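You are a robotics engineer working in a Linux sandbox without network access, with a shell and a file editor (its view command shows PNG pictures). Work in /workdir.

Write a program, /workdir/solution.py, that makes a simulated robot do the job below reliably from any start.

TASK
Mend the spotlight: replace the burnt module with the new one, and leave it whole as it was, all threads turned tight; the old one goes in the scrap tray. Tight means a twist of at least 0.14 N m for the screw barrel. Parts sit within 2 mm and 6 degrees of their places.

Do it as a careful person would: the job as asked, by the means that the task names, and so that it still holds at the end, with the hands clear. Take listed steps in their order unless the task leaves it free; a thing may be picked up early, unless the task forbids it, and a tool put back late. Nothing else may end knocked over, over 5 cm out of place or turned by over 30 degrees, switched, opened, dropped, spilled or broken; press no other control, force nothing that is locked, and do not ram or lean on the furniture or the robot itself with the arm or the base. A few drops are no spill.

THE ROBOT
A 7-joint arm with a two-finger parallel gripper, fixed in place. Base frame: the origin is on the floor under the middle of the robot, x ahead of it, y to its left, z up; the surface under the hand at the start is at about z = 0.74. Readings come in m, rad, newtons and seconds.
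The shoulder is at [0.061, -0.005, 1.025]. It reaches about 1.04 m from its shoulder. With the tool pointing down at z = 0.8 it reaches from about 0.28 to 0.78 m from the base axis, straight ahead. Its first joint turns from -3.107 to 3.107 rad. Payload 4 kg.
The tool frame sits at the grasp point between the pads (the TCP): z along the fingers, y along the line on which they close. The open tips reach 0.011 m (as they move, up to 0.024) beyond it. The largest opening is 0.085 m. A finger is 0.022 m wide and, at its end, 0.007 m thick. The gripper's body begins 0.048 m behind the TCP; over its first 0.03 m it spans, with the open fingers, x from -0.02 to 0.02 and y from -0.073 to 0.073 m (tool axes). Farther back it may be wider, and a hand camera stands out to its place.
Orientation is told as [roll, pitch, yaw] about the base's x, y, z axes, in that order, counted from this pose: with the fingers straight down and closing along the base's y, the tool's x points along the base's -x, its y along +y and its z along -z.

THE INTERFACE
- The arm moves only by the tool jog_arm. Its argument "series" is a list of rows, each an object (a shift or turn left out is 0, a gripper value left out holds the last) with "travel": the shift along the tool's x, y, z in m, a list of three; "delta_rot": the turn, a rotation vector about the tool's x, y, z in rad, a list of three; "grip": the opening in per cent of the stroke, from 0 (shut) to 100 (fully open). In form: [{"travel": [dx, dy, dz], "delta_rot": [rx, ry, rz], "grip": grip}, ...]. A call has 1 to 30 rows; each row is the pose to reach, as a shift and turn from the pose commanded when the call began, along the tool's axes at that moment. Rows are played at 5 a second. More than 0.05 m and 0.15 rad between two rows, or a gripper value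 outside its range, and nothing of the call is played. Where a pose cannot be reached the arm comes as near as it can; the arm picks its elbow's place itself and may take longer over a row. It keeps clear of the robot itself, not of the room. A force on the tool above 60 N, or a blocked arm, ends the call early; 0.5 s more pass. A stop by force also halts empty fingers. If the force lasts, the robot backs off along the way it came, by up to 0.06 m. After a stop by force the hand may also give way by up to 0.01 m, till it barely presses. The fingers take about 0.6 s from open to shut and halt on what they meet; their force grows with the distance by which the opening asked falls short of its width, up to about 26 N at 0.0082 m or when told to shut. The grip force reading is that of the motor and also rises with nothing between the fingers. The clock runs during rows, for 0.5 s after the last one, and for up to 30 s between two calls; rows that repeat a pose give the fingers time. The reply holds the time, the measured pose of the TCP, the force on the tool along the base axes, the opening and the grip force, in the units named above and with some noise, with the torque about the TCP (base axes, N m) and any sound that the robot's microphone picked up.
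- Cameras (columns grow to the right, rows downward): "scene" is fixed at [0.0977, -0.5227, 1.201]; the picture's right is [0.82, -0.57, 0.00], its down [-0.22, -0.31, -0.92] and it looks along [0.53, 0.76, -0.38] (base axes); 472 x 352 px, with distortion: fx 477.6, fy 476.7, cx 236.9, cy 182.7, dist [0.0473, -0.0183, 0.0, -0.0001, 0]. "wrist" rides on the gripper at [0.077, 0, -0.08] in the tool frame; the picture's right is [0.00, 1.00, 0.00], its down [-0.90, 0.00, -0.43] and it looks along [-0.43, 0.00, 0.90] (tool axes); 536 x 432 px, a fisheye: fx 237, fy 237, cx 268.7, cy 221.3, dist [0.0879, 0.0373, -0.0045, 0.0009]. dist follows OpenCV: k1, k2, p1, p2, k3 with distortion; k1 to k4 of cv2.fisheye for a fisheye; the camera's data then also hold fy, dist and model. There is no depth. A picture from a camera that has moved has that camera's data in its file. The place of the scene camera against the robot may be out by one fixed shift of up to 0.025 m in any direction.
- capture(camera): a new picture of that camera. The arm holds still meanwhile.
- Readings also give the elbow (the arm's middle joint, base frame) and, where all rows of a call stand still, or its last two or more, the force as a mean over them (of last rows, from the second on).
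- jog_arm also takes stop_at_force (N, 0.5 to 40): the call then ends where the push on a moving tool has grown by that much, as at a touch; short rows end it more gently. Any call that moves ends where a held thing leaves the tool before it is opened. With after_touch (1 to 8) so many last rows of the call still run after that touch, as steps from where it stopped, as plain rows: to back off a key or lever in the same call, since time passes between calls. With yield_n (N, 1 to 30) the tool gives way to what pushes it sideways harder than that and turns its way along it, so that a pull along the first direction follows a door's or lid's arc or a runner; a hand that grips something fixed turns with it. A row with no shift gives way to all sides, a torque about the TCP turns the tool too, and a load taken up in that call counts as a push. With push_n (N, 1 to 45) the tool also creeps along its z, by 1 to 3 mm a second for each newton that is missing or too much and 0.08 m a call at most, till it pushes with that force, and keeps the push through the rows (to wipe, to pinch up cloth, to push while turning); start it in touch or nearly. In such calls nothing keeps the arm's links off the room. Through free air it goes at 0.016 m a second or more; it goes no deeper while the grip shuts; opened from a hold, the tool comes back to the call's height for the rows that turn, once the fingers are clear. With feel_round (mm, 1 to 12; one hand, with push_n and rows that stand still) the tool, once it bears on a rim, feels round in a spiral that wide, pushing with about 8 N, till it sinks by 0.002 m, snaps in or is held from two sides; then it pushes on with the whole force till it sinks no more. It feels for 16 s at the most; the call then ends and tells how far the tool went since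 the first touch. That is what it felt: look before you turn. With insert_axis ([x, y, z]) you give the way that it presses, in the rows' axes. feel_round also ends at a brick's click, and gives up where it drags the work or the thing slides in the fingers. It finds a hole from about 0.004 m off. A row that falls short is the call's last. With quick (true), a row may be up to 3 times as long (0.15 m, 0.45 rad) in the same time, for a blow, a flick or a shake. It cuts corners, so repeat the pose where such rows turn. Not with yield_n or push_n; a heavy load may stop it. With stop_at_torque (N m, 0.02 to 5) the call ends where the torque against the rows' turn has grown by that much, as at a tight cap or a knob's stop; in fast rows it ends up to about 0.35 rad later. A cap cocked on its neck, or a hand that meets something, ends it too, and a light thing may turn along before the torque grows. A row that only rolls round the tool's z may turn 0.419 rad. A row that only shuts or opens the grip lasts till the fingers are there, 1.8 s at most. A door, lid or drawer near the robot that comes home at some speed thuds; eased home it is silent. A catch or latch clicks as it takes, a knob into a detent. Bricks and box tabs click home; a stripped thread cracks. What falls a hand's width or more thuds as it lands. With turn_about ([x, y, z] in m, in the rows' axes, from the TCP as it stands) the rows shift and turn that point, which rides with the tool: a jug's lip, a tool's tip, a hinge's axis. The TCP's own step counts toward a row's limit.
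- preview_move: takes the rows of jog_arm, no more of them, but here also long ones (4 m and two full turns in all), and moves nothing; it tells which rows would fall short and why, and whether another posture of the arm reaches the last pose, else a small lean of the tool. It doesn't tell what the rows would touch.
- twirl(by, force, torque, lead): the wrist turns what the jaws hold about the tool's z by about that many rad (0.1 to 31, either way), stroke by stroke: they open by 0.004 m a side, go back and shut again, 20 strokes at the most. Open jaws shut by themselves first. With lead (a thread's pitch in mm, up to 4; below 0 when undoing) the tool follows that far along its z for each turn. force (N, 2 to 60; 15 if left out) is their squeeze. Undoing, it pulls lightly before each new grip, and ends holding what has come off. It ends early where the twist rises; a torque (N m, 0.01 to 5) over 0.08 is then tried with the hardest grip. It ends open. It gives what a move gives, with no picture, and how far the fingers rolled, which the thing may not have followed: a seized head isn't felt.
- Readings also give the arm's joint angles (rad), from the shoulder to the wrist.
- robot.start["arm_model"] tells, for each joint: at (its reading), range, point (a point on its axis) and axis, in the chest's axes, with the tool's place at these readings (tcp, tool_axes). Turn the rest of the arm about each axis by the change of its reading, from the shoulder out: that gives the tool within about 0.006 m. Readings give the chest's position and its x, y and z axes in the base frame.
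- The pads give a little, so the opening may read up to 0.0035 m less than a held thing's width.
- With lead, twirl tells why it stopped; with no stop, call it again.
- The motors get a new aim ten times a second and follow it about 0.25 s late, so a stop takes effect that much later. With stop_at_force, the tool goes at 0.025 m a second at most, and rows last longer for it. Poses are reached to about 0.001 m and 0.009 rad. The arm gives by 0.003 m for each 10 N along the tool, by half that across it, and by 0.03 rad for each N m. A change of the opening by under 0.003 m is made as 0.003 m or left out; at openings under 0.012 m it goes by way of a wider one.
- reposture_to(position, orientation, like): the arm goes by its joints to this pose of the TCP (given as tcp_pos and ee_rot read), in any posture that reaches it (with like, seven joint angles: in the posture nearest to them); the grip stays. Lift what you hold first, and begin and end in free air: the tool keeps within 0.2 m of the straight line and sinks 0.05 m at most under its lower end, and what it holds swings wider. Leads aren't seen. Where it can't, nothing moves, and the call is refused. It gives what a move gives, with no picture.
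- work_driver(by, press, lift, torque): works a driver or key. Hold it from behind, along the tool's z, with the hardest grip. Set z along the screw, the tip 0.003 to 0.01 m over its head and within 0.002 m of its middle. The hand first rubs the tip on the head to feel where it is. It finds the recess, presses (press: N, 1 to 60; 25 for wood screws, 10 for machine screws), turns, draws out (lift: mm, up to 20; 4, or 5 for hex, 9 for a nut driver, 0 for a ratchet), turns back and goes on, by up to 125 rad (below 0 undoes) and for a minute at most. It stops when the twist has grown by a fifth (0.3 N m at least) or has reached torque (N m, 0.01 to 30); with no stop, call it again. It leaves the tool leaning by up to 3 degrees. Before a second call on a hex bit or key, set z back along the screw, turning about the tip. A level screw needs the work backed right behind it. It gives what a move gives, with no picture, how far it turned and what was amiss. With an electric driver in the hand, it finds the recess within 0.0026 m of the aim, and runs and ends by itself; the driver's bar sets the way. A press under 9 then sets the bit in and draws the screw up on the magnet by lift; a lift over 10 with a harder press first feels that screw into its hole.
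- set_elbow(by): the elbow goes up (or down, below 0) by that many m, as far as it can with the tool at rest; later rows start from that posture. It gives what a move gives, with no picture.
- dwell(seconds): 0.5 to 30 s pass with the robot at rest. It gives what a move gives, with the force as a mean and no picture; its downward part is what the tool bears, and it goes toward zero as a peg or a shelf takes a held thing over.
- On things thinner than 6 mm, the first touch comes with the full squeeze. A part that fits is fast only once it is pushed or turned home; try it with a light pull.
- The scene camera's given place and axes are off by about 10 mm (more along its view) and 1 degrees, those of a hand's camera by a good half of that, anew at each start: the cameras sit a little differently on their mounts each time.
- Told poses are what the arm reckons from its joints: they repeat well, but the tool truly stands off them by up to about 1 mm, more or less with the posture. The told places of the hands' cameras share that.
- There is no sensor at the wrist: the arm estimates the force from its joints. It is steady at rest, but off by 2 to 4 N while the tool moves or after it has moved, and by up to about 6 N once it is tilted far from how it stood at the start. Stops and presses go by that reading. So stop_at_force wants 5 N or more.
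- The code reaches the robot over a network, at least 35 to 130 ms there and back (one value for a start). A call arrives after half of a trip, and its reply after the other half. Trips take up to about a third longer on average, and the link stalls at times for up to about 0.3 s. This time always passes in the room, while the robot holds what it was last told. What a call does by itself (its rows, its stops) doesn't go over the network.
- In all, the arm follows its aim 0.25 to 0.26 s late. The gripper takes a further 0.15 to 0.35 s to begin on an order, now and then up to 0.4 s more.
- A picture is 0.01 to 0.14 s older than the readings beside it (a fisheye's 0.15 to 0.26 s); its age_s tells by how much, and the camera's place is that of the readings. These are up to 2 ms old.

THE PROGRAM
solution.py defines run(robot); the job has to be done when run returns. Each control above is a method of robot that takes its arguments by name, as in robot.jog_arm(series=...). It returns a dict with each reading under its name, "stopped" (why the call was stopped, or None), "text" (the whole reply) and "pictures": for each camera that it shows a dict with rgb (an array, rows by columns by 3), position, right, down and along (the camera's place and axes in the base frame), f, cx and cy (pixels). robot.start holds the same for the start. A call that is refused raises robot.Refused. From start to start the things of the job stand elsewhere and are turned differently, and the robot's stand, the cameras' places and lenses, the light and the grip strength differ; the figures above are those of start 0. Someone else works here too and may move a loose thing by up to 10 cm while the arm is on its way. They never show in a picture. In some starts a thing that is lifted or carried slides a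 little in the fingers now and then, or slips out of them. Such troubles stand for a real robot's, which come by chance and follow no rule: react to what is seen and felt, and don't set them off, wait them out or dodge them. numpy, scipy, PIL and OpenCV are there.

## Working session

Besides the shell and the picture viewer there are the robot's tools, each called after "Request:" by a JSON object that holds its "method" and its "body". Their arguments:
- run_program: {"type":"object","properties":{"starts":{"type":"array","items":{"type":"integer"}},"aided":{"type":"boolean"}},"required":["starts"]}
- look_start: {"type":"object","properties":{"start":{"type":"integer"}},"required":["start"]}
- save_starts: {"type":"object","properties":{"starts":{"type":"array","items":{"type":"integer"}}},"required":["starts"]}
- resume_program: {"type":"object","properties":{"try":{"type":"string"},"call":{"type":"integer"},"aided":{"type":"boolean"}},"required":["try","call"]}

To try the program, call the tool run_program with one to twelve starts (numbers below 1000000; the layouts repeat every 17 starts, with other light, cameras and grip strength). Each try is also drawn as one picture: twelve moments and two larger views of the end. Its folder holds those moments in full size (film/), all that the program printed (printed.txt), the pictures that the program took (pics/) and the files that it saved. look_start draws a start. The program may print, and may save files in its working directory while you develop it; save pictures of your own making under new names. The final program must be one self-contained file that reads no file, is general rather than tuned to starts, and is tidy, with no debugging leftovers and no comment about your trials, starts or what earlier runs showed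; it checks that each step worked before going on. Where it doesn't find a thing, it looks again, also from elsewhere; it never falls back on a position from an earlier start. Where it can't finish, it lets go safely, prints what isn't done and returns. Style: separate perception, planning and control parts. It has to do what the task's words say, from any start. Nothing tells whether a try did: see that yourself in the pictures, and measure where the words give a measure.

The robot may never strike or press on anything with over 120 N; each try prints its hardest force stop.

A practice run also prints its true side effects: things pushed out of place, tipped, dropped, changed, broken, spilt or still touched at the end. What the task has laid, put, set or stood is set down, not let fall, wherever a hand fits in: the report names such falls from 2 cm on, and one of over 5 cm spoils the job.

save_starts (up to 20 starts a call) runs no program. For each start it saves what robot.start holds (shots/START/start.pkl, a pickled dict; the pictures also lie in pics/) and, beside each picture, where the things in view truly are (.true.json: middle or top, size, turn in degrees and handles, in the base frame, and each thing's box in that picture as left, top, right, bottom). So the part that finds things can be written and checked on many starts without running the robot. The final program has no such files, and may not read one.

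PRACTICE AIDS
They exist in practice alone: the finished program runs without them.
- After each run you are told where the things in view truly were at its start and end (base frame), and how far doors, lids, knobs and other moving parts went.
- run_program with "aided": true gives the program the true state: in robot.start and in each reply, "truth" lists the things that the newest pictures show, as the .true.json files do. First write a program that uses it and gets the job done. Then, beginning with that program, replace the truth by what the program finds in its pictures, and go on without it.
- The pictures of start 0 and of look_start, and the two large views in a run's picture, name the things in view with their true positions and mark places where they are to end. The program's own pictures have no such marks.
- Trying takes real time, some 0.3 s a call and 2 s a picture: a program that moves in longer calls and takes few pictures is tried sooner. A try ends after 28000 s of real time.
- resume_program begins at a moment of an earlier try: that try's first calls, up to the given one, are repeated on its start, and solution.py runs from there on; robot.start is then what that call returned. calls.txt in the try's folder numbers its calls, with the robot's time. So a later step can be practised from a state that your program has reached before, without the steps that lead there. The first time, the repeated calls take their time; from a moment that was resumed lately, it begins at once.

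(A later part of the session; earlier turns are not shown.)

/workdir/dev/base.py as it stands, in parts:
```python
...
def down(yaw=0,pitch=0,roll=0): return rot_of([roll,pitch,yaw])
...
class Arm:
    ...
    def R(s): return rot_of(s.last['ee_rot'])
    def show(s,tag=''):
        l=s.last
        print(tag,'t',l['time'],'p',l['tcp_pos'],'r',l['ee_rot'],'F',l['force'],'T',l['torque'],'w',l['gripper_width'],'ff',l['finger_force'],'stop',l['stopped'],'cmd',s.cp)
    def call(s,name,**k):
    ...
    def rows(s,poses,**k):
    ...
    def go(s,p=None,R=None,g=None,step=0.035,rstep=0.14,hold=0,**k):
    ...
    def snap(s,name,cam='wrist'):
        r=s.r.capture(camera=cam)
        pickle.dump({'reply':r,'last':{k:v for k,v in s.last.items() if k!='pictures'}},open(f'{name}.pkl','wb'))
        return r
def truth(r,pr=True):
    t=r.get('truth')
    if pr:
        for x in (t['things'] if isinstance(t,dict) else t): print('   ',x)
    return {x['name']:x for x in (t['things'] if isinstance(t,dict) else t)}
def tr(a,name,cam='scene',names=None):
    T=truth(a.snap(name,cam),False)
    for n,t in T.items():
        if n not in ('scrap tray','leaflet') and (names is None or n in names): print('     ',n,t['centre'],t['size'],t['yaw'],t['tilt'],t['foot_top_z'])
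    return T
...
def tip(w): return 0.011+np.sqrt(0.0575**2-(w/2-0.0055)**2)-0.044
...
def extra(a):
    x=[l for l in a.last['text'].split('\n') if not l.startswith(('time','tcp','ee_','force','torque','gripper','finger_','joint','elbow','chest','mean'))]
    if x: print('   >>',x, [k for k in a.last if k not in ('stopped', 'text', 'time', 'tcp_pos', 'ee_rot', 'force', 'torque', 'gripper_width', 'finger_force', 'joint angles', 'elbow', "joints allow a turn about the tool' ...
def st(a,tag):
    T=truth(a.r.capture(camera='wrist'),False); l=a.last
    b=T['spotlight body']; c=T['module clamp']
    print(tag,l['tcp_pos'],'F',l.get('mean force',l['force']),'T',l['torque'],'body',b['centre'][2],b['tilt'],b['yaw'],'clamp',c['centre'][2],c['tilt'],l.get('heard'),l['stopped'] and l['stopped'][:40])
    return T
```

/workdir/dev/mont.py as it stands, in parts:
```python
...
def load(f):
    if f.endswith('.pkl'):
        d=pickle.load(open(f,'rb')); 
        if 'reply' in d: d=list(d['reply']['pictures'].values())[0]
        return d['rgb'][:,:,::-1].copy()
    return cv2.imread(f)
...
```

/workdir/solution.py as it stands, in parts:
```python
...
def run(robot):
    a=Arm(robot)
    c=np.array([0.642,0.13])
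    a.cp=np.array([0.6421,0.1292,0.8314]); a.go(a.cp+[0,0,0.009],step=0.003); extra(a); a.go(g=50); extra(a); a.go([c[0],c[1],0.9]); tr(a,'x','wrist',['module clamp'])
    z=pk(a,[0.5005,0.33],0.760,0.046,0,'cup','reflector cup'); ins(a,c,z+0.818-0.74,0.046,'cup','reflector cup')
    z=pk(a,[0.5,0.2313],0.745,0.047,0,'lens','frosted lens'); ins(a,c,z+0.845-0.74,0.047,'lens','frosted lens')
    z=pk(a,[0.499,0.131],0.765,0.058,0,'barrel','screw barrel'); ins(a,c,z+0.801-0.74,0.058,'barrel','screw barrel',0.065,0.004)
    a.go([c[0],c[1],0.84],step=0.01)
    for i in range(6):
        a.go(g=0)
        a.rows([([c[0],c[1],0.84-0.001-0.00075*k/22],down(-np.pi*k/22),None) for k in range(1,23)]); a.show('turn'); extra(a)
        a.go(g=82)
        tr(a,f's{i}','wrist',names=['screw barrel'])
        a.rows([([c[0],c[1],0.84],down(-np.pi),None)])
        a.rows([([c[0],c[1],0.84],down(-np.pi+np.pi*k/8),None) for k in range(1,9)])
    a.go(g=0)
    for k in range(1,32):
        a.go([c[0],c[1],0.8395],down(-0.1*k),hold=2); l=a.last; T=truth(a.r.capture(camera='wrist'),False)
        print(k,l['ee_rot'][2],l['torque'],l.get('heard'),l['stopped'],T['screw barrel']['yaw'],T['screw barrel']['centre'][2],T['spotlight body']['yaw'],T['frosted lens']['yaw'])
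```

```bash
cd /workdir; df -h . | tail -1; cat > dev/e3.py <<'E'
import json
LOG=[]; K={}
def shot(a,tag,cam='wrist'):
    r=a.r.capture(camera=cam); T=truth(r,False); pic=r['pictures'][cam]
    n=len(LOG); cv2.imwrite(f'p{n:03d}.png',pic['rgb'][:,:,::-1])
    LOG.append({'tag':tag,'truth':T,'cam':{k:v for k,v in pic.items() if k!='rgb'},'last':{k:v for k,v in a.last.items() if k not in('pictures','truth')}})
    pickle.dump(LOG,open('log.pkl','wb'))
    for k,t in T.items():
        p=np.array(t.get('centre',t.get('top')))
        if k in K and k!=a.held and np.linalg.norm(p[:2]-K[k]['p'][:2])>0.004: print('!! MOVED',k,K[k]['p'],p,t['yaw'],t.get('tilt'),tag,a.last['time'])
        K[k]=dict(t,p=p)
    if a.held in T:
        t=T[a.held]; print('    ',tag,'inhand',a.R.T@(np.array(t['centre'])-a.p)*1000,'tilt',t['tilt'],'w',a.last['gripper_width'],'ff',a.last['finger_force'])
    return T
class A2(Arm):
    held=None
    def call(s,name,**k):
        r=Arm.call(s,name,**k)
        if r.get('heard') or (r['stopped'] and 'as much as was asked' not in r['stopped']): print('  !!',r['time'],r.get('heard'),r['stopped'],r['tcp_pos'],r['gripper_width'])
        return r
def at(a,c,z,yaw,off=0,**k):
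    a.go([c[0]+off*np.cos(yaw),c[1]+off*np.sin(yaw),z],down(yaw),**k)
def pick(a,name,depth,w,yaw,lift=0.03,pre=None):
    for i in range(2):
        c=K[name]['p']; top=K[name]['foot_top_z'][1]; z=top-depth+tip(w)
        if yaw: yaw=np.radians((K[name]['yaw']+180)%180-180)
        if i==0:
            a.go([a.cp[0],a.cp[1],max(a.cp[2],0.9)]); at(a,c,max(0.9,top+0.04),yaw,0.06,g=100); at(a,c,top+0.04,yaw,0.06,hold=2); shot(a,name+':above')
        else:
            at(a,c,top+0.035,yaw,hold=2); shot(a,name+':hover')
    c=K[name]['p']
    at(a,c,z,yaw,step=0.01,g=(w+0.014)/0.085*100,hold=1); a.go(g=0); a.held=name; shot(a,name+':shut')
    if pre: pre(c,z,yaw)
    at(a,c,z+0.012,yaw,step=0.003); at(a,c,z+lift,yaw,step=0.01,hold=2); shot(a,name+':lifted')
    return yaw
def put(a,c,foot,yaw,w,h=0.012,push=0):
    name=a.held
    a.go([a.cp[0],a.cp[1],max(a.cp[2],0.9)])
    if a.last['gripper_width']<w-0.005: shot(a,name+':lost'); shot(a,name+':lost','scene'); raise Lost()
    t=shot(a,name+':high')[name]; z=foot+a.p[2]-(t['centre'][2]-H[name]/2)
    a.go([a.cp[0],a.cp[1],max(a.cp[2],z+h+0.01)])
    at(a,c,a.cp[2],yaw,0.06); at(a,c,z+h+0.012,yaw,0.06,hold=2); shot(a,name+':seat')
    at(a,c,z+h,yaw,hold=2); T=shot(a,name+':over')
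    if a.last['gripper_width']<w-0.005: shot(a,name+':lost','scene'); raise Lost()
    t=T[name]; z=foot+a.p[2]-(t['centre'][2]-H[name]/2); off=np.array(t['centre'][:2])-a.p[:2]
    c=np.array(c[:2])-off*(np.abs(off)>0.0012)
    if h>0.02: at(a,c,z+0.012,yaw,step=0.005,stop_at_force=8)
    at(a,c,z-0.004,yaw,step=0.0015,stop_at_force=6); print('   dz',a.p[2]-z)
    if push: 
        at(a,c,z-push,yaw,step=0.002,hold=2); a.show('push'); at(a,c,a.p[2],yaw,step=0.004)
    shot(a,name+':down')
    a.go(g=(w+0.014)/0.085*100); a.held=None; at(a,c,foot+H[name]+0.035,yaw,step=0.015,hold=2,); T=shot(a,name+':left'); print('  left',T.get(name))
class Lost(Exception): pass
H={'screw barrel':0.066,'frosted lens':0.013,'reflector cup':0.031,'module clamp':0.009,'burnt module':0.003,'module':0.003}
def run(robot):
    a=A2(robot)
    try: job(a)
    except Lost: print('LOST',K[a.held])
def job(a):
    shot(a,'start'); shot(a,'start','scene')
    c=K['screw barrel']['p'].copy(); m=K['module']['p'].copy()
    at(a,c+[-0.03,0.05,0],1.05,0,hold=2); shot(a,'survey')
    for q,top,tag in ((m,0.761,'calm'),(c,0.862,'calb')):
        for yaw,pitch,off,side,h in ((0,0,0,0,0.14),(0,0,0,0,0.035),(0,0,0.07,0.04,0.04),(0,-0.5,0,0,0.04),(-1.57,0,0.0,0,0.035),(-1.57,0,0.06,0,0.1),(-1.57,0.3,0,0,0.04),(-3.0,0,0,0,0.035),(-1.5,0,0,0,0.15)):
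            a.go([q[0]+off*np.cos(yaw),q[1]+off*np.sin(yaw)+side,top+h],down(yaw,pitch),hold=2); shot(a,tag)
    def unscrew(c,z,yaw):
        for i in range(7):
            a.go(g=82)
            a.rows([([c[0],c[1],z+0.00075*min(i,6)],down(0),None)])
            a.rows([(a.cp,down(-np.pi*k/8),None) for k in range(1,9)]); a.go(g=0)
            a.rows([(a.cp+[0,0,0.00075*k/22],down(-np.pi+np.pi*k/22),None) for k in range(1,23)])
    def twist(c,z,yaw):
        for d in (-0.05,0.05,-0.08,0.08):
            at(a,c,z,yaw+d,rstep=0.02,hold=1); h=a.last.get('heard'); print('   twist',d,h)
            if h: break
        at(a,c,z,yaw,rstep=0.03)
    P=[c+d for d in ([-0.15,0,0],[-0.15,0.115,0],[-0.15,0.23,0],[-0.15,0.345,0])]
    Y=-np.pi/2
    pick(a,'screw barrel',0.04,0.058,0,0.08,unscrew); put(a,P[0],0.74,0,0.058)
    pick(a,'frosted lens',0.008,0.047,0); put(a,P[1],0.74,0,0.047)
    pick(a,'reflector cup',0.012,0.046,0); put(a,P[2],0.74,0,0.046)
    pick(a,'module clamp',0.008,0.030,Y,pre=twist); put(a,P[3],0.74,Y,0.030)
    pick(a,'burnt module',0.005,0.028,Y); put(a,K['scrap tray']['p'],0.746,Y,0.028)
    b=lambda: (c if np.abs(K['spotlight body']['p']-c)[:2].max()<0.0015 else K['spotlight body']['p'])
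    pick(a,'module',0.006,0.028,Y); put(a,b(),0.813,Y,0.028)
    pick(a,'module clamp',0.0075,0.030,Y); put(a,b(),0.816,Y,0.030,push=0.014)
    pick(a,'reflector cup',0.012,0.046,0); put(a,b(),0.818,0,0.046)
    pick(a,'frosted lens',0.008,0.047,0); put(a,b(),0.845,0,0.047)
    pick(a,'screw barrel',0.04,0.058,0); put(a,b(),0.8005,0,0.058,h=0.066)
E
cat dev/base.py dev/e3.py > solution.py
```

```text
/dev/vda        252G  1.6G   80G   2% /
```

Request:
{"method": "run_program", "body": {"starts": [1,2,3,4,5,6,7,8], "aided": true}}

```text
start 1: the program crashed; ended at 68 s after 54 calls; force stops 0; side effects: none; picture: runs/013_start1/film.png
truly, at the start (base frame, m): module middle [0.702, 0.23, 0.759], turned -90.0 degrees; frosted lens middle [0.742, 0.03, 0.852], turned -90.0 degrees; screw barrel middle [0.742, 0.03, 0.829], turned -90.0 degrees; scrap tray top [0.641, -0.239, 0.744], turned -128.0 degrees
truly, at the end (base frame, m): module middle [0.702, 0.23, 0.759], turned -90.0 degrees; frosted lens middle [0.754, 0.014, 0.858], turned -92.0 degrees; screw barrel middle [0.751, 0.018, 0.836], turned -63.0 degrees; scrap tray top [0.641, -0.239, 0.744], turned -128.0 degrees; spotlight body middle [0.745, 0.025, 0.792], turned -90.0 degrees; leaflet middle [1.009, 0.099, 0.873], turned -87.0 degrees; scrap tray middle [0.641, -0.239, 0.755], turned -128.0 degrees
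     screw barrel:shut inhand [-41.3367  21.1352   9.3378] tilt 0 w 0.0 ff 31.3
  !! 65.9 None stopped in row 8: the arm was blocked (hand on something outside); the commanded pose is now the measured one [0.715, 0.0819, 0.8562] 0.0704
Traceback (most recent call last):
  File "solution.py", line 150, in run
    try: job(a)
         ~~~^^^
  File "solution.py", line 172, in job
    pick(a,'screw barrel',0.04,0.058,0,0.08,unscrew); put(a,P[0],0.74,0,0.058)
    ~~~~^^^^^^^^^^^^^^^^^^^^^^^^^^^^^^^^^^^^^^^^^^^^
  File "solution.py", line 126, in pick
    if pre: pre(c,z,yaw)
            ~~~^^^^^^^^^
  File "solution.py", line 164, in unscrew
    a.rows([(a.cp+[0,0,0.00075*k/22],down(-np.pi+np.pi*k/22),None) for k in range(1,23)])
    ~~~~~~^^^^^^^^^^^^^^^^^^^^^^^^^^^^^^^^^^^^^^^^^^^^^^^^^^^^^^^^^^^^^^^^^^^^^^^^^^^^^^^
  File "solution.py", line 27, in rows
    s.call('jog_arm',series=ser,**k)
    ~~~~~~^^^^^^^^^^^^^^^^^^^^^^^^^^
  File "solution.py", line 111, in call
    r=Arm.call(s,name,**k)
  File "solution.py", line 20, in call
    s.last=getattr(s.r,name)(**k); return s.last
           ~~~~~~~~~~~~~~~~~^^^^^
Refused: row 1 steps farther than a row can; nothing moved

start 2: the program ran to its end; ended at 403 s after 330 calls; force stops 0; side effects: none; picture: runs/013_start2/film.png
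truly, at the start (base frame, m): module middle [0.552, 0.28, 0.759], turned -90.0 degrees; frosted lens middle [0.592, 0.08, 0.852], turned -90.0 degrees; screw barrel middle [0.592, 0.08, 0.829], turned -90.0 degrees; scrap tray top [0.573, -0.159, 0.744], turned -129.0 degrees; spotlight body middle [0.592, 0.08, 0.784], turned -90.0 degrees; leaflet middle [0.785, 0.174, 0.873], turned -77.0 degrees; scrap tray middle [0.573, -0.159, 0.755], turned -129.0 degrees
truly, at the end (base frame, m): frosted lens middle [0.593, 0.079, 0.852], turned -90.0 degrees; screw barrel middle [0.592, 0.08, 0.834], turned 91.0 degrees; burnt module middle [0.572, -0.15, 0.745], turned -116.0 degrees; scrap tray top [0.575, -0.102, 0.744], turned -129.0 degrees; spotlight body middle [0.592, 0.08, 0.784], turned -90.0 degrees; leaflet middle [0.785, 0.174, 0.873], turned -77.0 degrees; scrap tray middle [0.575, -0.102, 0.755], turned -129.0 degrees
d [-0.5429 -1.0578 20.8011] tilt 0 w 0.03 ff 31.9
   dz 0.0012999999999999678
  !! 318.3 snap None [0.5926, 0.0804, 0.8411] 0.03
push t 318.3 p [0.5926, 0.0804, 0.8411] r [0.0, 0.0, -1.571] F [-7.8, -2.2, 23.5] T [0.19, 0.27, 0.15] w 0.03 ff 32.1 stop None cmd [0.592  0.08   0.8273]
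     module clamp:down inhand [-0.4001 -0.5595 20.2012] tilt 0 w 0.03 ff 31.7
  left {'name': 'module clamp', 'centre': [0.592, 0.08, 0.821], 'size': [0.038, 0.03, 0.009], 'yaw': -90.0, 'tilt': 0, 'foot_top_z': [0.816, 0.825]}
     reflector cup:shut inhand [ 0.2715 -0.8008 24.8993] tilt 2 w 0.0465 ff 31.6
     reflector cup:lifted inhand [ 0.5722 -1.002  25.3984] tilt 2 w 0.0465 ff 32.0
     reflector cup:high inhand [-0.2275 -0.749  25.0993] tilt 2 w 0.0465 ff 31.6
     reflector cup:seat inhand [ 1.4254 -0.8026 25.3932] tilt 2 w 0.0465 ff 32.2
     reflector cup:over inhand [ 1.124  -1.004  25.5947] tilt 2 w 0.0465 ff 31.7
   dz -1.1102230246251565e-16
     reflector cup:down inhand [ 0.5733 -1.3263 25.0903] tilt 1 w 0.0465 ff 31.7
  left {'name': 'reflector cup', 'centre': [0.592, 0.079, 0.834], 'size': [0.046, 0.046, 0.031], 'yaw': -90.0, 'tilt': 0, 'foot_top_z': [0.818, 0.849]}
     frosted lens:shut inhand [-1.1966 -0.7637 19.7958] tilt 1 w 0.0469 ff 31.7
     frosted lens:lifted inhand [-1.1989 -0.1635 19.8946] tilt 1 w 0.0469 ff 32.1
     frosted lens:high inhand [-1.2995 -0.9626 20.4957] tilt 1 w 0.0469 ff 31.7
     frosted lens:seat inhand [-1.197  -0.4648 19.7952] tilt 1 w 0.0469 ff 31.3
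     frosted lens:over inhand [-0.2959 -0.861  19.9005] tilt 1 w 0.0469 ff 32.3
   dz 0.000600000000000156
     frosted lens:down inhand [-1.0972 -0.664  19.9961] tilt 1 w 0.0469 ff 31.6
  left {'name': 'frosted lens', 'centre': [0.593, 0.079, 0.852], 'size': [0.047, 0.047, 0.013], 'yaw': -90.0, 'tilt': 0, 'foot_top_z': [0.845, 0.858]}
     screw barrel:shut inhand [-0.2016 -0.7996 12.7   ] tilt 0 w 0.0584 ff 31.6
     screw barrel:lifted inhand [-0.3006 -0.1991 13.2   ] tilt 0 w 0.0584 ff 31.8
     screw barrel:high inhand [-0.1263 -0.2997 12.6998] tilt 0 w 0.0584 ff 31.5
     screw barrel:seat inhand [-0.5004 -0.199  12.8   ] tilt 0 w 0.0584 ff 32.5
     screw barrel:over inhand [ 0.1982 -0.9004 12.1   ] tilt 0 w 0.0584 ff 31.5
   dz 0.0006999999999999229
     screw barrel:down inhand [ 0.099  -0.5002 12.3   ] tilt 0 w 0.0584 ff 31.9
  left {'name': 'screw barrel', 'centre': [0.592, 0.08, 0.834], 'size': [0.058, 0.058, 0.066], 'yaw': 91.0, 'tilt': 0, 'foot_top_z': [0.801, 0.867]}

start 3: the program ran to its end; ended at 412 s after 330 calls; force stops 0; side effects: none; picture: runs/013_start3/film.png
truly, at the start (base frame, m): module middle [0.652, 0.28, 0.759], turned -90.0 degrees; frosted lens middle [0.692, 0.08, 0.852], turned -90.0 degrees; screw barrel middle [0.692, 0.08, 0.829], turned -90.0 degrees; scrap tray top [0.63, -0.175, 0.744], turned -61.0 degrees
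truly, at the end (base frame, m): frosted lens middle [0.691, 0.08, 0.852], turned -85.0 degrees; screw barrel middle [0.692, 0.08, 0.834], turned 90.0 degrees; burnt module middle [0.626, -0.167, 0.745], turned -60.0 degrees; scrap tray top [0.631, -0.117, 0.744], turned -63.0 degrees; spotlight body middle [0.692, 0.08, 0.784], turned -90.0 degrees; leaflet middle [0.917, 0.136, 0.873], turned -81.0 degrees; scrap tray middle [0.631, -0.117, 0.755], turned -63.0 degrees
.7    -0.0999 20.5   ] tilt 0 w 0.0301 ff 36.8
   dz 0.0008000000000001339
  !! 326.7 snap None [0.6925, 0.0803, 0.8405] 0.0301
push t 326.7 p [0.6925, 0.0803, 0.8405] r [0.002, 0.002, -1.571] F [-7.7, -2.2, 18.8] T [0.11, 0.36, 0.12] w 0.0301 ff 36.6 stop None cmd [0.692 0.08  0.827]
     module clamp:down inhand [-0.339  -0.1999 19.4994] tilt 0 w 0.0301 ff 37.0
  left {'name': 'module clamp', 'centre': [0.692, 0.08, 0.821], 'size': [0.038, 0.03, 0.009], 'yaw': -90.0, 'tilt': 0, 'foot_top_z': [0.816, 0.825]}
     reflector cup:shut inhand [-0.1032  0.3274 24.2017] tilt 0 w 0.0461 ff 36.6
     reflector cup:lifted inhand [ 0.0484  0.1274 24.2004] tilt 0 w 0.0461 ff 36.6
     reflector cup:high inhand [ 0.7984 -0.3508 24.5978] tilt 1 w 0.0461 ff 36.5
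     reflector cup:seat inhand [ 0.4492 -0.2262 24.5999] tilt 1 w 0.0461 ff 36.4
     reflector cup:over inhand [ 0.3996 -0.0502 24.8988] tilt 1 w 0.0461 ff 36.8
   dz 0.000200000000000089
     reflector cup:down inhand [ 0.6984 -0.1508 24.5978] tilt 1 w 0.0461 ff 36.4
  left {'name': 'reflector cup', 'centre': [0.691, 0.08, 0.834], 'size': [0.046, 0.046, 0.031], 'yaw': -89.0, 'tilt': 0, 'foot_top_z': [0.818, 0.849]}
     frosted lens:shut inhand [ 0.161   0.3    19.5004] tilt 0 w 0.0467 ff 36.5
     frosted lens:lifted inhand [ 0.7596 -0.7    20.2016] tilt 1 w 0.0467 ff 36.9
     frosted lens:high inhand [-0.0804  0.1598 20.1002] tilt 1 w 0.0467 ff 36.9
     frosted lens:seat inhand [ 0.6604  0.3    19.8014] tilt 0 w 0.0467 ff 37.1
     frosted lens:over inhand [ 0.5598  0.4    20.1012] tilt 0 w 0.0467 ff 36.5
   dz -9.999999999987796e-05
     frosted lens:down inhand [ 0.122   0.3    19.5006] tilt 0 w 0.0467 ff 37.0
  left {'name': 'frosted lens', 'centre': [0.692, 0.08, 0.852], 'size': [0.047, 0.047, 0.013], 'yaw': -90.0, 'tilt': 0, 'foot_top_z': [0.845, 0.858]}
     screw barrel:shut inhand [ 0.4     0.0756 12.2002] tilt 0 w 0.0582 ff 36.7
     screw barrel:lifted inhand [-0.1    -0.224  11.9996] tilt 0 w 0.0582 ff 37.0
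     screw barrel:high inhand [ 0.3    -0.1248 12.3998] tilt 0 w 0.0582 ff 36.8
     screw barrel:seat inhand [ 0.1    -0.4232 11.5992] tilt 0 w 0.0582 ff 36.9
     screw barrel:over inhand [ 0.     -0.0234 11.7   ] tilt 0 w 0.0582 ff 36.5
   dz 0.000300000000000078
     screw barrel:down inhand [ 0.6     0.277  11.5006] tilt 0 w 0.0582 ff 36.6
  left {'name': 'screw barrel', 'centre': [0.692, 0.08, 0.834], 'size': [0.058, 0.058, 0.066], 'yaw': 90.0, 'tilt': 0, 'foot_top_z': [0.801, 0.867]}

start 4: the program ran to its end; ended at 404 s after 330 calls; force stops 0; side effects: none; picture: runs/013_start4/film.png
truly, at the start (base frame, m): module middle [0.602, 0.33, 0.759], turned -90.0 degrees; frosted lens middle [0.642, 0.13, 0.852], turned -90.0 degrees; screw barrel middle [0.642, 0.13, 0.829], turned -90.0 degrees; scrap tray top [0.612, -0.051, 0.744], turned -99.0 degrees; spotlight body middle [0.642, 0.13, 0.784], turned -90.0 degrees; scrap tray middle [0.612, -0.051, 0.755], turned -99.0 degrees
truly, at the end (base frame, m): frosted lens middle [0.642, 0.13, 0.852], turned -90.0 degrees; screw barrel middle [0.641, 0.13, 0.834], turned 91.0 degrees; burnt module middle [0.613, -0.048, 0.745], turned -100.0 degrees; scrap tray top [0.614, -0.005, 0.744], turned -100.0 degrees; spotlight body middle [0.641, 0.13, 0.784], turned -90.0 degrees; scrap tray middle [0.614, -0.005, 0.755], turned -100.0 degrees; leaflet middle [0.875, 0.213, 0.873], turned -75.0 degrees
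0.5977 20.9974] tilt 0 w 0.0301 ff 28.2
   dz 0.0012999999999999678
  !! 320.2 snap None [0.6422, 0.1292, 0.8413] 0.0301
push t 320.2 p [0.6422, 0.1292, 0.8413] r [0.003, -0.002, -1.568] F [-3.6, -1.7, 21.3] T [0.32, 0.27, 0.1] w 0.0301 ff 28.8 stop None cmd [0.642  0.1287 0.8275]
     module clamp:down inhand [ 1.8436 -1.0561 20.3933] tilt 0 w 0.0301 ff 28.7
  left {'name': 'module clamp', 'centre': [0.641, 0.13, 0.821], 'size': [0.038, 0.03, 0.009], 'yaw': -90.0, 'tilt': 0, 'foot_top_z': [0.816, 0.825]}
     reflector cup:shut inhand [-0.6261 -0.55   24.3009] tilt 1 w 0.0464 ff 28.6
     reflector cup:lifted inhand [-0.425  -0.3506 24.8007] tilt 1 w 0.0464 ff 28.3
     reflector cup:high inhand [-0.928  -0.05   24.0028] tilt 1 w 0.0464 ff 29.0
     reflector cup:seat inhand [-0.7258  0.3984 25.0023] tilt 1 w 0.0464 ff 28.8
     reflector cup:over inhand [-0.6253 -0.0014 24.902 ] tilt 1 w 0.0464 ff 28.5
   dz 0.0004999999999999449
     reflector cup:down inhand [-0.7249 -0.2016 24.9023] tilt 1 w 0.0464 ff 28.7
  left {'name': 'reflector cup', 'centre': [0.642, 0.13, 0.834], 'size': [0.046, 0.046, 0.031], 'yaw': -89.0, 'tilt': 0, 'foot_top_z': [0.818, 0.849]}
     frosted lens:shut inhand [ 0.6606  0.0426 19.6016] tilt 1 w 0.0467 ff 28.7
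     frosted lens:lifted inhand [ 1.061  -0.6581 20.1003] tilt 1 w 0.0467 ff 29.3
     frosted lens:high inhand [ 0.4606 -0.1584 19.8006] tilt 1 w 0.0467 ff 28.9
     frosted lens:seat inhand [ 0.4592  0.2608 20.1015] tilt 1 w 0.0467 ff 28.9
     frosted lens:over inhand [ 0.257   0.9596 20.5025] tilt 1 w 0.0467 ff 28.4
   dz -9.999999999987796e-05
     frosted lens:down inhand [ 0.459   0.5612 19.9021] tilt 1 w 0.0467 ff 28.7
  left {'name': 'frosted lens', 'centre': [0.642, 0.13, 0.852], 'size': [0.047, 0.047, 0.013], 'yaw': -90.0, 'tilt': 0, 'foot_top_z': [0.845, 0.858]}
     screw barrel:shut inhand [ 0.2796  0.5733 12.3018] tilt 0 w 0.0584 ff 28.5
     screw barrel:lifted inhand [-0.1197  0.6761 12.3012] tilt 0 w 0.0584 ff 28.5
     screw barrel:high inhand [-0.0249 -0.1242 12.0998] tilt 0 w 0.0584 ff 28.6
     screw barrel:seat inhand [-0.3238  0.1769 12.5998] tilt 0 w 0.0584 ff 28.8
     screw barrel:over inhand [-0.1224  0.3749 13.0006] tilt 0 w 0.0584 ff 29.4
   dz -0.00019999999999997797
     screw barrel:down inhand [ 0.7775  0.2944 12.3016] tilt 0 w 0.0584 ff 28.7
  left {'name': 'screw barrel', 'centre': [0.641, 0.13, 0.834], 'size': [0.058, 0.058, 0.066], 'yaw': 91.0, 'tilt': 0, 'foot_top_z': [0.801, 0.867]}

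start 5: the program ran to its end; ended at 237 s after 170 calls; force stops 0; side effects: none; picture: runs/013_start5/film.png
truly, at the start (base frame, m): module middle [0.602, 0.38, 0.759], turned -90.0 degrees; frosted lens middle [0.642, 0.18, 0.852], turned -90.0 degrees; screw barrel middle [0.642, 0.18, 0.829], turned -90.0 degrees; scrap tray top [0.607, -0.08, 0.744], turned -124.0 degrees; spotlight body middle [0.642, 0.18, 0.784], turned -90.0 degrees; scrap tray middle [0.607, -0.08, 0.755], turned -124.0 degrees
truly, at the end (base frame, m): module middle [0.602, 0.38, 0.759], turned -90.0 degrees; reflector cup middle [0.493, 0.409, 0.756], turned -92.0 degrees; frosted lens middle [0.492, 0.296, 0.746], turned -82.0 degrees; module clamp middle [0.618, 0.179, 0.81], turned -90.0 degrees; screw barrel middle [0.483, 0.175, 0.773], turned 99.0 degrees; burnt module middle [0.643, 0.18, 0.814], turned -90.0 degrees; scrap tray top [0.607, -0.08, 0.744], turned -124.0 degrees; spotlight body middle [0.643, 0.18, 0.784], turned -90.0 degrees; leaflet middle [0.869, 0.056, 0.873], turned -81.0 degrees; scrap tray middle [0.607, -0.08, 0.755], turned -124.0 degrees
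ff 37.7
     screw barrel:high inhand [4.1414 0.9524 7.8843] tilt 4 w 0.0581 ff 37.3
     screw barrel:seat inhand [4.1415 0.2509 8.1808] tilt 4 w 0.0581 ff 37.2
     screw barrel:over inhand [3.7407 0.8537 7.7858] tilt 4 w 0.0581 ff 37.1
   dz 0.0022000000000000908
     screw barrel:down inhand [4.2411 0.5517 7.9818] tilt 3 w 0.0581 ff 37.1
  left {'name': 'screw barrel', 'centre': [0.483, 0.175, 0.773], 'size': [0.058, 0.058, 0.066], 'yaw': 99.0, 'tilt': 0, 'foot_top_z': [0.74, 0.806]}
     frosted lens:shut inhand [-1.2426  1.0916 22.2934] tilt 6 w 0.0466 ff 37.9
     frosted lens:lifted inhand [-1.443   0.5908 21.995 ] tilt 6 w 0.0466 ff 37.5
     frosted lens:high inhand [-1.4428  0.5904 21.895 ] tilt 6 w 0.0466 ff 37.3
     frosted lens:seat inhand [-1.7452  1.1745 23.6931] tilt 5 w 0.0462 ff 37.4
     frosted lens:over inhand [-1.6464  0.7749 23.8945] tilt 5 w 0.0462 ff 37.5
   dz 0.0011999999999999789
     frosted lens:down inhand [-1.569   0.9974 23.5916] tilt 5 w 0.0462 ff 36.8
  left {'name': 'frosted lens', 'centre': [0.492, 0.296, 0.746], 'size': [0.047, 0.047, 0.013], 'yaw': -82.0, 'tilt': 0, 'foot_top_z': [0.74, 0.753]}
     reflector cup:shut inhand [-0.411  -0.227  27.0033] tilt 7 w 0.0462 ff 37.5
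!! MOVED burnt module [0.637 0.179 0.817] [0.642 0.179 0.814] -89.0 0 reflector cup:lifted 200.2
     reflector cup:lifted inhand [-0.2376  0.774  26.8027] tilt 7 w 0.0462 ff 38.1
     reflector cup:high inhand [-0.1398  0.5733 26.7019] tilt 7 w 0.0462 ff 37.5
     reflector cup:seat inhand [ 0.262  -0.027  26.9989] tilt 7 w 0.0462 ff 37.5
     reflector cup:over inhand [-0.2392  0.2196 26.8027] tilt 7 w 0.0462 ff 38.2
   dz 0.001000000000000112
     reflector cup:down inhand [ 0.1638 -0.1273 27.2994] tilt 7 w 0.0462 ff 37.7
  left {'name': 'reflector cup', 'centre': [0.493, 0.409, 0.756], 'size': [0.046, 0.046, 0.031], 'yaw': -92.0, 'tilt': 0, 'foot_top_z': [0.74, 0.771]}
     module clamp:shut inhand [ 0.5169 -9.9197 35.521 ] tilt 34 w 0.0 ff 30.8
   twist -0.05 None
   twist 0.05 None
   twist -0.08 None
   twist 0.08 None
     module clamp:lifted inhand [  0.1347 -20.6208  70.283 ] tilt 50 w 0.0 ff 31.1
     module clamp:lost inhand [  0.4367 -20.6381  89.3833] tilt 50 w 0.0 ff 30.8
     module clamp:lost inhand [  0.4367 -20.6381  89.3833] tilt 50 w 0.0 ff 30.8
LOST {'name': 'module clamp', 'centre': [0.618, 0.179, 0.81], 'size': [0.038, 0.03, 0.009], 'yaw': -90.0, 'tilt': 50, 'foot_top_z': [0.796, 0.825], 'p': array([0.618, 0.179, 0.81 ])}

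start 6: the program ran to its end; ended at 149 s after 90 calls; force stops 0; side effects: none; picture: runs/013_start6/film.png
truly, at the start (base frame, m): module middle [0.602, 0.38, 0.759], turned -90.0 degrees; frosted lens middle [0.642, 0.18, 0.852], turned -90.0 degrees; screw barrel middle [0.642, 0.18, 0.829], turned -90.0 degrees; scrap tray top [0.65, 0.024, 0.744], turned -91.0 degrees; spotlight body middle [0.642, 0.18, 0.784], turned -90.0 degrees
truly, at the end (base frame, m): module middle [0.602, 0.38, 0.759], turned -90.0 degrees; frosted lens middle [0.643, 0.181, 0.852], turned -94.0 degrees; screw barrel middle [0.642, 0.18, 0.833], turned -172.0 degrees; scrap tray top [0.65, 0.024, 0.744], turned -91.0 degrees; spotlight body middle [0.642, 0.18, 0.784], turned -90.0 degrees; scrap tray middle [0.65, 0.024, 0.755], turned -91.0 degrees; leaflet middle [0.89, 0.114, 0.873], turned -85.0 degrees
     screw barrel:shut inhand [-9.4248  0.3121 12.5593] tilt 0 w 0.0583 ff 35.0
  !! 147.5 None stopped in row 9: the held thing left the tool; the commanded pose is now the measured one [0.6396, 0.1757, 0.9387] 0.0048
     screw barrel:lifted inhand [  1.6088   2.2859 105.7777] tilt 0 w 0.0048 ff 2.9
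     screw barrel:lost inhand [  0.2588   1.9036 104.618 ] tilt 0 w 0.0 ff 28.1
     screw barrel:lost inhand [  0.2588   1.9036 104.618 ] tilt 0 w 0.0 ff 28.1
LOST {'name': 'screw barrel', 'centre': [0.642, 0.18, 0.833], 'size': [0.058, 0.058, 0.066], 'yaw': -172.0, 'tilt': 0, 'foot_top_z': [0.8, 0.866], 'p': array([0.642, 0.18 , 0.833])}

start 7: the program ran to its end; ended at 144 s after 90 calls; force stops 0; side effects: none; picture: runs/013_start7/film.png
truly, at the start (base frame, m): module middle [0.652, 0.43, 0.759], turned -90.0 degrees; frosted lens middle [0.692, 0.23, 0.852], turned -90.0 degrees; screw barrel middle [0.692, 0.23, 0.829], turned -90.0 degrees; scrap tray top [0.66, 0.014, 0.744], turned -69.0 degrees; scrap tray middle [0.66, 0.014, 0.755], turned -69.0 degrees; bulb body middle [0.652, -0.262, 0.78], turned 0.0 degrees; spotlight body middle [0.692, 0.23, 0.784], turned -90.0 degrees
truly, at the end (base frame, m): module middle [0.652, 0.43, 0.759], turned -90.0 degrees; frosted lens middle [0.692, 0.23, 0.852], turned -90.0 degrees; screw barrel middle [0.692, 0.23, 0.829], turned -90.0 degrees; scrap tray top [0.66, 0.014, 0.744], turned -69.0 degrees; scrap tray middle [0.66, 0.014, 0.755], turned -69.0 degrees; bulb body middle [0.652, -0.262, 0.78], turned 0.0 degrees; spotlight body middle [0.692, 0.23, 0.784], turned -90.0 degrees; bulb driver middle [0.737, -0.262, 0.761], turned -90.0 degrees; bulb body middle [0.652, -0.34, 0.78], turned 0.0 degrees
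!! MOVED bulb body [ 0.652 -0.262  0.78 ] [ 0.652 -0.34   0.78 ] 0.0 0 calb 26.7
!! MOVED bulb driver [ 0.737 -0.34   0.761] [ 0.737 -0.262  0.761] -90.0 0 calb 28.3
!! MOVED bulb driver [ 0.737 -0.262  0.761] [ 0.737 -0.34   0.761] -90.0 0 calb 30.3
!! MOVED bulb body [ 0.652 -0.34   0.78 ] [ 0.652 -0.262  0.78 ] 0.0 0 calb 43.5
!! MOVED bulb body [ 0.652 -0.262  0.78 ] [ 0.652 -0.34   0.78 ] 0.0 0 screw barrel:above 48.2
     screw barrel:shut inhand [-81.2803 241.6712 149.519 ] tilt 0 w 0.0 ff 29.1
!! MOVED bulb driver [ 0.737 -0.34   0.761] [ 0.737 -0.262  0.761] -90.0 0 screw barrel:lifted 142.7
     screw barrel:lifted inhand [-80.8137 242.5972 230.257 ] tilt 0 w 0.0 ff 25.3
     screw barrel:lost inhand [-80.8157 242.5992 230.057 ] tilt 0 w 0.0 ff 25.5
     screw barrel:lost inhand [-80.8157 242.5992 230.057 ] tilt 0 w 0.0 ff 25.5
LOST {'name': 'screw barrel', 'centre': [0.692, 0.23, 0.829], 'size': [0.058, 0.058, 0.066], 'yaw': -90.0, 'tilt': 0, 'foot_top_z': [0.796, 0.862], 'p': array([0.692, 0.23 , 0.829])}

start 8: the program ran to its end; ended at 149 s after 90 calls; force stops 0; side effects: none; picture: runs/013_start8/film.png
truly, at the start (base frame, m): module middle [0.602, 0.331, 0.759], turned -89.0 degrees; frosted lens middle [0.642, 0.13, 0.852], turned -90.0 degrees; screw barrel middle [0.642, 0.13, 0.829], turned -90.0 degrees; scrap tray top [0.753, -0.116, 0.744], turned -91.0 degrees; spotlight body middle [0.642, 0.13, 0.784], turned -90.0 degrees; scrap tray middle [0.753, -0.116, 0.755], turned -91.0 degrees; bulb body middle [0.602, -0.362, 0.78], turned 0.0 degrees
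truly, at the end (base frame, m): module middle [0.602, 0.331, 0.759], turned -89.0 degrees; frosted lens middle [0.642, 0.13, 0.852], turned -90.0 degrees; screw barrel middle [0.642, 0.13, 0.829], turned -90.0 degrees; scrap tray top [0.753, -0.116, 0.744], turned -91.0 degrees; spotlight body middle [0.642, 0.13, 0.784], turned -90.0 degrees; scrap tray middle [0.753, -0.116, 0.755], turned -91.0 degrees; leaflet middle [0.855, 0.206, 0.873], turned -101.0 degrees; bulb body middle [0.602, -0.362, 0.78], turned 0.0 degrees
     screw barrel:shut inhand [-39.2778 134.0207 112.3263] tilt 0 w 0.0 ff 19.3
     screw barrel:lifted inhand [-39.8105 132.8207 192.8145] tilt 0 w 0.0 ff 17.3
     screw barrel:lost inhand [-39.9107 132.8223 192.7147] tilt 0 w 0.0 ff 17.9
     screw barrel:lost inhand [-39.9107 132.8223 192.7147] tilt 0 w 0.0 ff 17.9
LOST {'name': 'screw barrel', 'centre': [0.642, 0.13, 0.829], 'size': [0.058, 0.058, 0.066], 'yaw': -90.0, 'tilt': 0, 'foot_top_z': [0.796, 0.862], 'p': array([0.642, 0.13 , 0.829])}
```

```bash
cd /workdir/runs; for d in 01[3-9]* 020*; do echo == $d; grep -e '!!' -e LOST -e twist $d/printed.txt | cut -c1-220; done
```

```text
== 013_start1
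  !! 65.9 None stopped in row 8: the arm was blocked (hand on something outside); the commanded pose is now the measured one [0.715, 0.0819, 0.8562] 0.0704
== 013_start2
  !! 219.3 pop None [0.5919, 0.0806, 0.8409] 0.03
   twist -0.05 pop
!! MOVED scrap tray [ 0.574 -0.159  0.755] [ 0.578 -0.106  0.755] -129.0 0 burnt module:over 259.3
!! MOVED burnt module [ 0.575 -0.163  0.772] [ 0.574 -0.154  0.745] -116.0 0 burnt module:left 263.4
!! MOVED burnt module [ 0.574 -0.154  0.745] [ 0.572 -0.15   0.745] -116.0 0 module:seat 283.4
  !! 318.3 snap None [0.5926, 0.0804, 0.8411] 0.03
== 013_start3
  !! 226.5 pop None [0.6915, 0.08, 0.8406] 0.0301
   twist -0.05 pop
!! MOVED scrap tray [ 0.63  -0.175  0.755] [ 0.634 -0.12   0.755] -61.0 0 burnt module:over 266.0
!! MOVED burnt module [ 0.63  -0.178  0.773] [ 0.627 -0.168  0.745] -59.0 0 burnt module:left 270.2
  !! 326.7 snap None [0.6925, 0.0803, 0.8405] 0.0301
== 013_start4
  !! 222.3 pop None [0.6418, 0.1297, 0.842] 0.0301
   twist -0.05 pop
!! MOVED scrap tray [ 0.612 -0.051  0.755] [ 0.615 -0.005  0.755] -99.0 0 burnt module:over 261.4
!! MOVED burnt module [ 0.613 -0.06   0.774] [ 0.613 -0.048  0.745] -100.0 0 burnt module:left 265.3
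  !! 320.2 snap None [0.6422, 0.1292, 0.8413] 0.0301
== 013_start5
  !! 147.2 pop None [0.6366, 0.1751, 0.8476] 0.0581
!! MOVED frosted lens [0.641 0.179 0.852] [0.631 0.179 0.855] -86.0 5 screw barrel:lifted 150.8
!! MOVED burnt module [0.637 0.179 0.817] [0.642 0.179 0.814] -89.0 0 reflector cup:lifted 200.2
   twist -0.05 None
   twist 0.05 None
   twist -0.08 None
   twist 0.08 None
LOST {'name': 'module clamp', 'centre': [0.618, 0.179, 0.81], 'size': [0.038, 0.03, 0.009], 'yaw': -90.0, 'tilt': 50, 'foot_top_z': [0.796, 0.825], 'p': array([0.618, 0.179, 0.81 ])}
== 013_start6
  !! 147.5 None stopped in row 9: the held thing left the tool; the commanded pose is now the measured one [0.6396, 0.1757, 0.9387] 0.0048
LOST {'name': 'screw barrel', 'centre': [0.642, 0.18, 0.833], 'size': [0.058, 0.058, 0.066], 'yaw': -172.0, 'tilt': 0, 'foot_top_z': [0.8, 0.866], 'p': array([0.642, 0.18 , 0.833])}
== 013_start7
!! MOVED bulb body [ 0.652 -0.262  0.78 ] [ 0.652 -0.34   0.78 ] 0.0 0 calb 26.7
!! MOVED bulb driver [ 0.737 -0.34   0.761] [ 0.737 -0.262  0.761] -90.0 0 calb 28.3
!! MOVED bulb driver [ 0.737 -0.262  0.761] [ 0.737 -0.34   0.761] -90.0 0 calb 30.3
!! MOVED bulb body [ 0.652 -0.34   0.78 ] [ 0.652 -0.262  0.78 ] 0.0 0 calb 43.5
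!! MOVED bulb body [ 0.652 -0.262  0.78 ] [ 0.652 -0.34   0.78 ] 0.0 0 screw barrel:above 48.2
!! MOVED bulb driver [ 0.737 -0.34   0.761] [ 0.737 -0.262  0.761] -90.0 0 screw barrel:lifted 142.7
LOST {'name': 'screw barrel', 'centre': [0.692, 0.23, 0.829], 'size': [0.058, 0.058, 0.066], 'yaw': -90.0, 'tilt': 0, 'foot_top_z': [0.796, 0.862], 'p': array([0.692, 0.23 , 0.829])}
== 013_start8
LOST {'name': 'screw barrel', 'centre': [0.642, 0.13, 0.829], 'size': [0.058, 0.058, 0.066], 'yaw': -90.0, 'tilt': 0, 'foot_top_z': [0.796, 0.862], 'p': array([0.642, 0.13 , 0.829])}
== 020*grep: 020*/printed.txt: No such file or directory
```

```bash
cd /workdir/runs; python3 - <<'E'
import pickle,numpy as np
for s in (7,8,6,5,1):
    L=pickle.load(open(f'013_start{s}/log.pkl','rb')); print('==',s)
    for i,e in enumerate(L[:24]):
        l=e['last']
        x=[t for t in l['text'].split('\n') if not t.startswith(('time','tcp','ee_','force','torque','gripper','finger_','joint','elbow','chest','mean'))]
        if x or s==7: print(i,e['tag'],l['tcp_pos'],l['ee_rot'],l['joint angles'],x)
E
```

```text
== 7
0 start [0.4593, -0.0056, 1.0257] [-0.002, 0.002, 0.0] [2.231, -0.897, 1.332, 1.672, 0.869, 1.693, 2.251] []
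1 start [0.4593, -0.0056, 1.0257] [-0.002, 0.002, 0.0] [2.231, -0.897, 1.332, 1.672, 0.869, 1.693, 2.251] []
2 survey [0.6117, 0.2093, 1.0434] [0.005, 0.0, 0.0] [3.065, -0.997, 1.688, 0.857, 1.051, 1.854, 2.32] ['out of reach, approached as far as the arm can: row 9 (row 9: joint 1 at its end (1 is at the shoulder); short by 0.023 m and 0.0 rad)']
3 calm [0.6115, 0.2116, 1.0403] [0.005, -0.002, 0.0] [3.067, -1.0, 1.688, 0.864, 1.052, 1.845, 2.313] ['out of reach, approached as far as the arm can: row 1 (row 1: joint 1 at its end (1 is at the shoulder); short by 0.026 m and 0.0 rad)']
4 calm [0.6126, 0.2127, 0.9354] [0.011, -0.005, 0.0] [2.981, -1.119, 1.705, 1.129, 1.105, 1.639, 2.185] []
5 calm [0.6401, 0.227, 0.9376] [0.012, -0.007, -0.009] [3.06, -1.211, 1.574, 0.96, 1.269, 1.758, 2.224] ['out of reach, approached as far as the arm can: row 2 (row 2: joint 1 at its end (1 is at the shoulder); short by 0.023 m and 0.0 rad)']
6 calm [0.5702, 0.1874, 0.9373] [0.016, -0.506, -0.019] [2.751, -1.042, 1.527, 1.899, 1.566, 1.41, 1.566] []
7 calm [0.5698, 0.1875, 0.9318] [0.005, 0.011, -1.58] [2.859, -1.075, 1.669, 1.358, 1.066, 1.576, 0.508] []
8 calm [0.569, 0.1264, 0.9962] [0.005, 0.011, -1.578] [2.73, -0.991, 1.59, 1.309, 1.0, 1.686, 0.634] []
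9 calm [0.5699, 0.1873, 0.9376] [0.012, 0.311, -1.578] [2.642, -1.164, 1.506, 1.48, 1.019, 1.395, 0.555] []
10 calm [0.57, 0.1879, 0.9316] [-0.009, 0.009, -3.009] [2.894, -0.925, 1.93, 1.36, 0.857, 1.41, -0.801] []
11 calm [0.5692, 0.1862, 1.0462] [0.005, 0.009, -1.51] [2.913, -0.955, 1.588, 1.108, 0.998, 1.808, 0.684] []
12 calb [0.6067, -0.0154, 1.136] [0.012, -0.005, -0.01] [2.677, -0.899, 1.538, 0.754, 1.08, 2.053, 2.702] []
13 calb [0.6075, -0.014, 1.0313] [0.012, -0.007, -0.011] [2.538, -0.984, 1.585, 1.121, 1.019, 1.791, 2.552] []
14 calb [0.6776, 0.0253, 1.0366] [0.012, -0.005, -0.01] [2.82, -1.047, 1.688, 0.702, 1.126, 1.883, 2.707] []
15 calb [0.6069, -0.0136, 1.036] [0.012, -0.512, -0.014] [2.182, -0.867, 1.417, 1.751, 1.248, 1.236, 2.217] []
16 calb [0.6072, -0.0135, 1.0304] [0.007, 0.01, -1.576] [2.555, -0.853, 1.854, 1.124, 0.808, 1.653, 1.096] []
17 calb [0.6062, -0.0746, 1.0955] [0.007, 0.01, -1.576] [2.52, -0.827, 1.831, 0.899, 0.824, 1.838, 1.279] []
18 calb [0.6072, -0.0139, 1.0366] [0.012, 0.309, -1.572] [2.391, -0.934, 1.737, 1.107, 0.646, 1.597, 1.192] []
19 calb [0.6074, -0.0142, 1.0311] [-0.01, 0.007, -3.01] [2.637, -0.723, 2.201, 1.117, 0.553, 1.539, -0.178] []
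20 calb [0.6065, -0.015, 1.1459] [0.01, 0.007, -1.508] [2.71, -0.785, 1.878, 0.712, 0.82, 1.967, 1.318] []
21 screw barrel:above [0.6673, -0.0146, 1.0361] [0.012, -0.005, -0.009] [2.719, -1.023, 1.712, 0.775, 1.072, 1.855, 2.744] []
22 screw barrel:hover [0.6073, -0.0138, 1.031] [0.012, -0.005, -0.009] [2.539, -0.951, 1.651, 1.121, 0.967, 1.756, 2.58] []
23 screw barrel:shut [0.6078, -0.0127, 0.9752] [0.012, -0.005, -0.009] [2.508, -1.016, 1.669, 1.251, 1.009, 1.648, 2.517] []
== 8
3 calm [0.6097, 0.2253, 1.0044] [-0.002, -0.003, -0.002] [3.063, -1.045, 1.681, 0.953, 1.08, 1.785, 2.241] ['out of reach, approached as far as the arm can: row 3 (row 3: joint 1 at its end (1 is at the shoulder); short by 0.028 m and 0.0 rad)']
5 calm [0.6332, 0.2372, 0.9009] [0.003, -0.002, -0.009] [3.061, -1.223, 1.669, 1.03, 1.222, 1.665, 2.183] ['out of reach, approached as far as the arm can: row 2 (row 2: joint 1 at its end (1 is at the shoulder); short by 0.027 m and 0.0 rad)']
== 6
5 calm [0.6629, 0.4148, 0.7999] [0.009, -0.002, 0.0] [0.595, 1.436, -0.136, 0.052, 0.131, 1.648, 2.538] ['out of reach, approached as far as the arm can: row 3 (row 3: joint 4 at its end (1 is at the shoulder); short by 0.011 m and 0.0 rad)']
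== 5
5 calm [0.6622, 0.4147, 0.8003] [0.004, -0.002, 0.0] [0.599, 1.459, -0.689, 0.019, 0.688, 1.665, 2.529] ['out of reach, approached as far as the arm can: row 3 (row 3: joint 4 at its end (1 is at the shoulder); short by 0.011 m and 0.0 rad)']
== 1
5 calm [0.7463, 0.2558, 0.7989] [0.001, -0.005, 0.0] [0.353, 1.442, -0.11, 0.04, 0.108, 1.653, 2.784] ['out of reach, approached as far as the arm can: row 3 (row 3: joint 4 at its end (1 is at the shoulder); short by 0.029 m and 0.0 rad)']
14 calb [0.7712, 0.0479, 0.8979] [0.005, -0.005, -0.002] [0.056, 1.29, -0.204, 0.079, 0.195, 1.77, 3.067] ['out of reach, approached as far as the arm can: row 3 (row 3: joint 7 at its end (1 is at the shoulder); short by 0.016 m and 0.0 rad)']
```

```bash
cd /workdir; python3 - <<'E'
import pickle,numpy as np
for s in range(17):
    d=pickle.load(open(f'shots/{s}/start.pkl','rb')); print(s,d['joint angles'],d['elbow'])
E
cat > dev/e2.py <<'E'
def run(robot):
    a=Arm(robot)
    for like in ([0.2,0.3,0,1.4,0,1.45,1.37],):
        try:
            a.call('reposture_to',position=[0.48,0.1,1.08],orientation=[0,0,-np.pi/2],like=like)
            print(a.last['time'],a.last['tcp_pos'],a.last['ee_rot'],a.last['joint angles']); extra(a)
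        except robot.Refused as e: print('refused',e)
E
cat dev/base.py dev/e2.py > solution.py
```

```text
0 [0.243, 0.26, -0.456, 1.408, 0.115, 1.497, 2.447] [0.164, 0.0199, 1.4319]
1 [0.555, 0.38, -0.161, 1.307, 0.061, 1.461, 2.429] [0.1949, 0.0769, 1.4158]
2 [-0.534, 0.431, -1.192, 1.456, 0.398, 1.52, 2.498] [0.2019, -0.0951, 1.4098]
3 [0.663, 0.312, -0.138, 1.557, 0.044, 1.276, 2.334] [0.1639, 0.075, 1.4251]
4 [-0.602, 0.607, -1.161, 1.377, 0.555, 1.503, 2.62] [0.2491, -0.1409, 1.373]
5 [-0.503, 0.38, -1.019, 1.578, 0.33, 1.367, 2.588] [0.1881, -0.0799, 1.4169]
6 [0.41, 0.267, -0.253, 1.395, 0.066, 1.489, 2.48] [0.1629, 0.039, 1.4309]
7 [2.231, -0.897, 1.332, 1.672, 0.869, 1.693, 2.251] [0.2669, -0.25, 1.2919]
8 [2.149, -0.857, 1.365, 1.665, 0.84, 1.663, 2.354] [0.2399, -0.257, 1.305]
9 [0.747, 0.257, -0.063, 1.471, 0.017, 1.414, 2.334] [0.1419, 0.0679, 1.4321]
10 [0.436, 0.237, -0.215, 1.354, 0.049, 1.552, 2.496] [0.1511, 0.0358, 1.434]
11 [0.569, 0.278, -0.183, 1.593, 0.052, 1.274, 2.382] [0.1589, 0.057, 1.4301]
12 [0.03, 0.267, -0.59, 1.36, 0.148, 1.559, 2.536] [0.1681, -0.003, 1.432]
13 [-0.695, 0.541, -1.22, 1.515, 0.508, 1.442, 2.597] [0.216, -0.1429, 1.389]
14 [-0.778, 0.244, 0.012, 1.405, -0.005, 1.491, -2.349] [0.1289, -0.0749, 1.4332]
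15 [-0.538, 0.452, -1.274, 1.367, 0.433, 1.63, 2.464] [0.2079, -0.1, 1.4058]
16 [-0.194, 0.304, -0.674, 1.574, 0.192, 1.332, 2.639] [0.178, -0.03, 1.4279]
```

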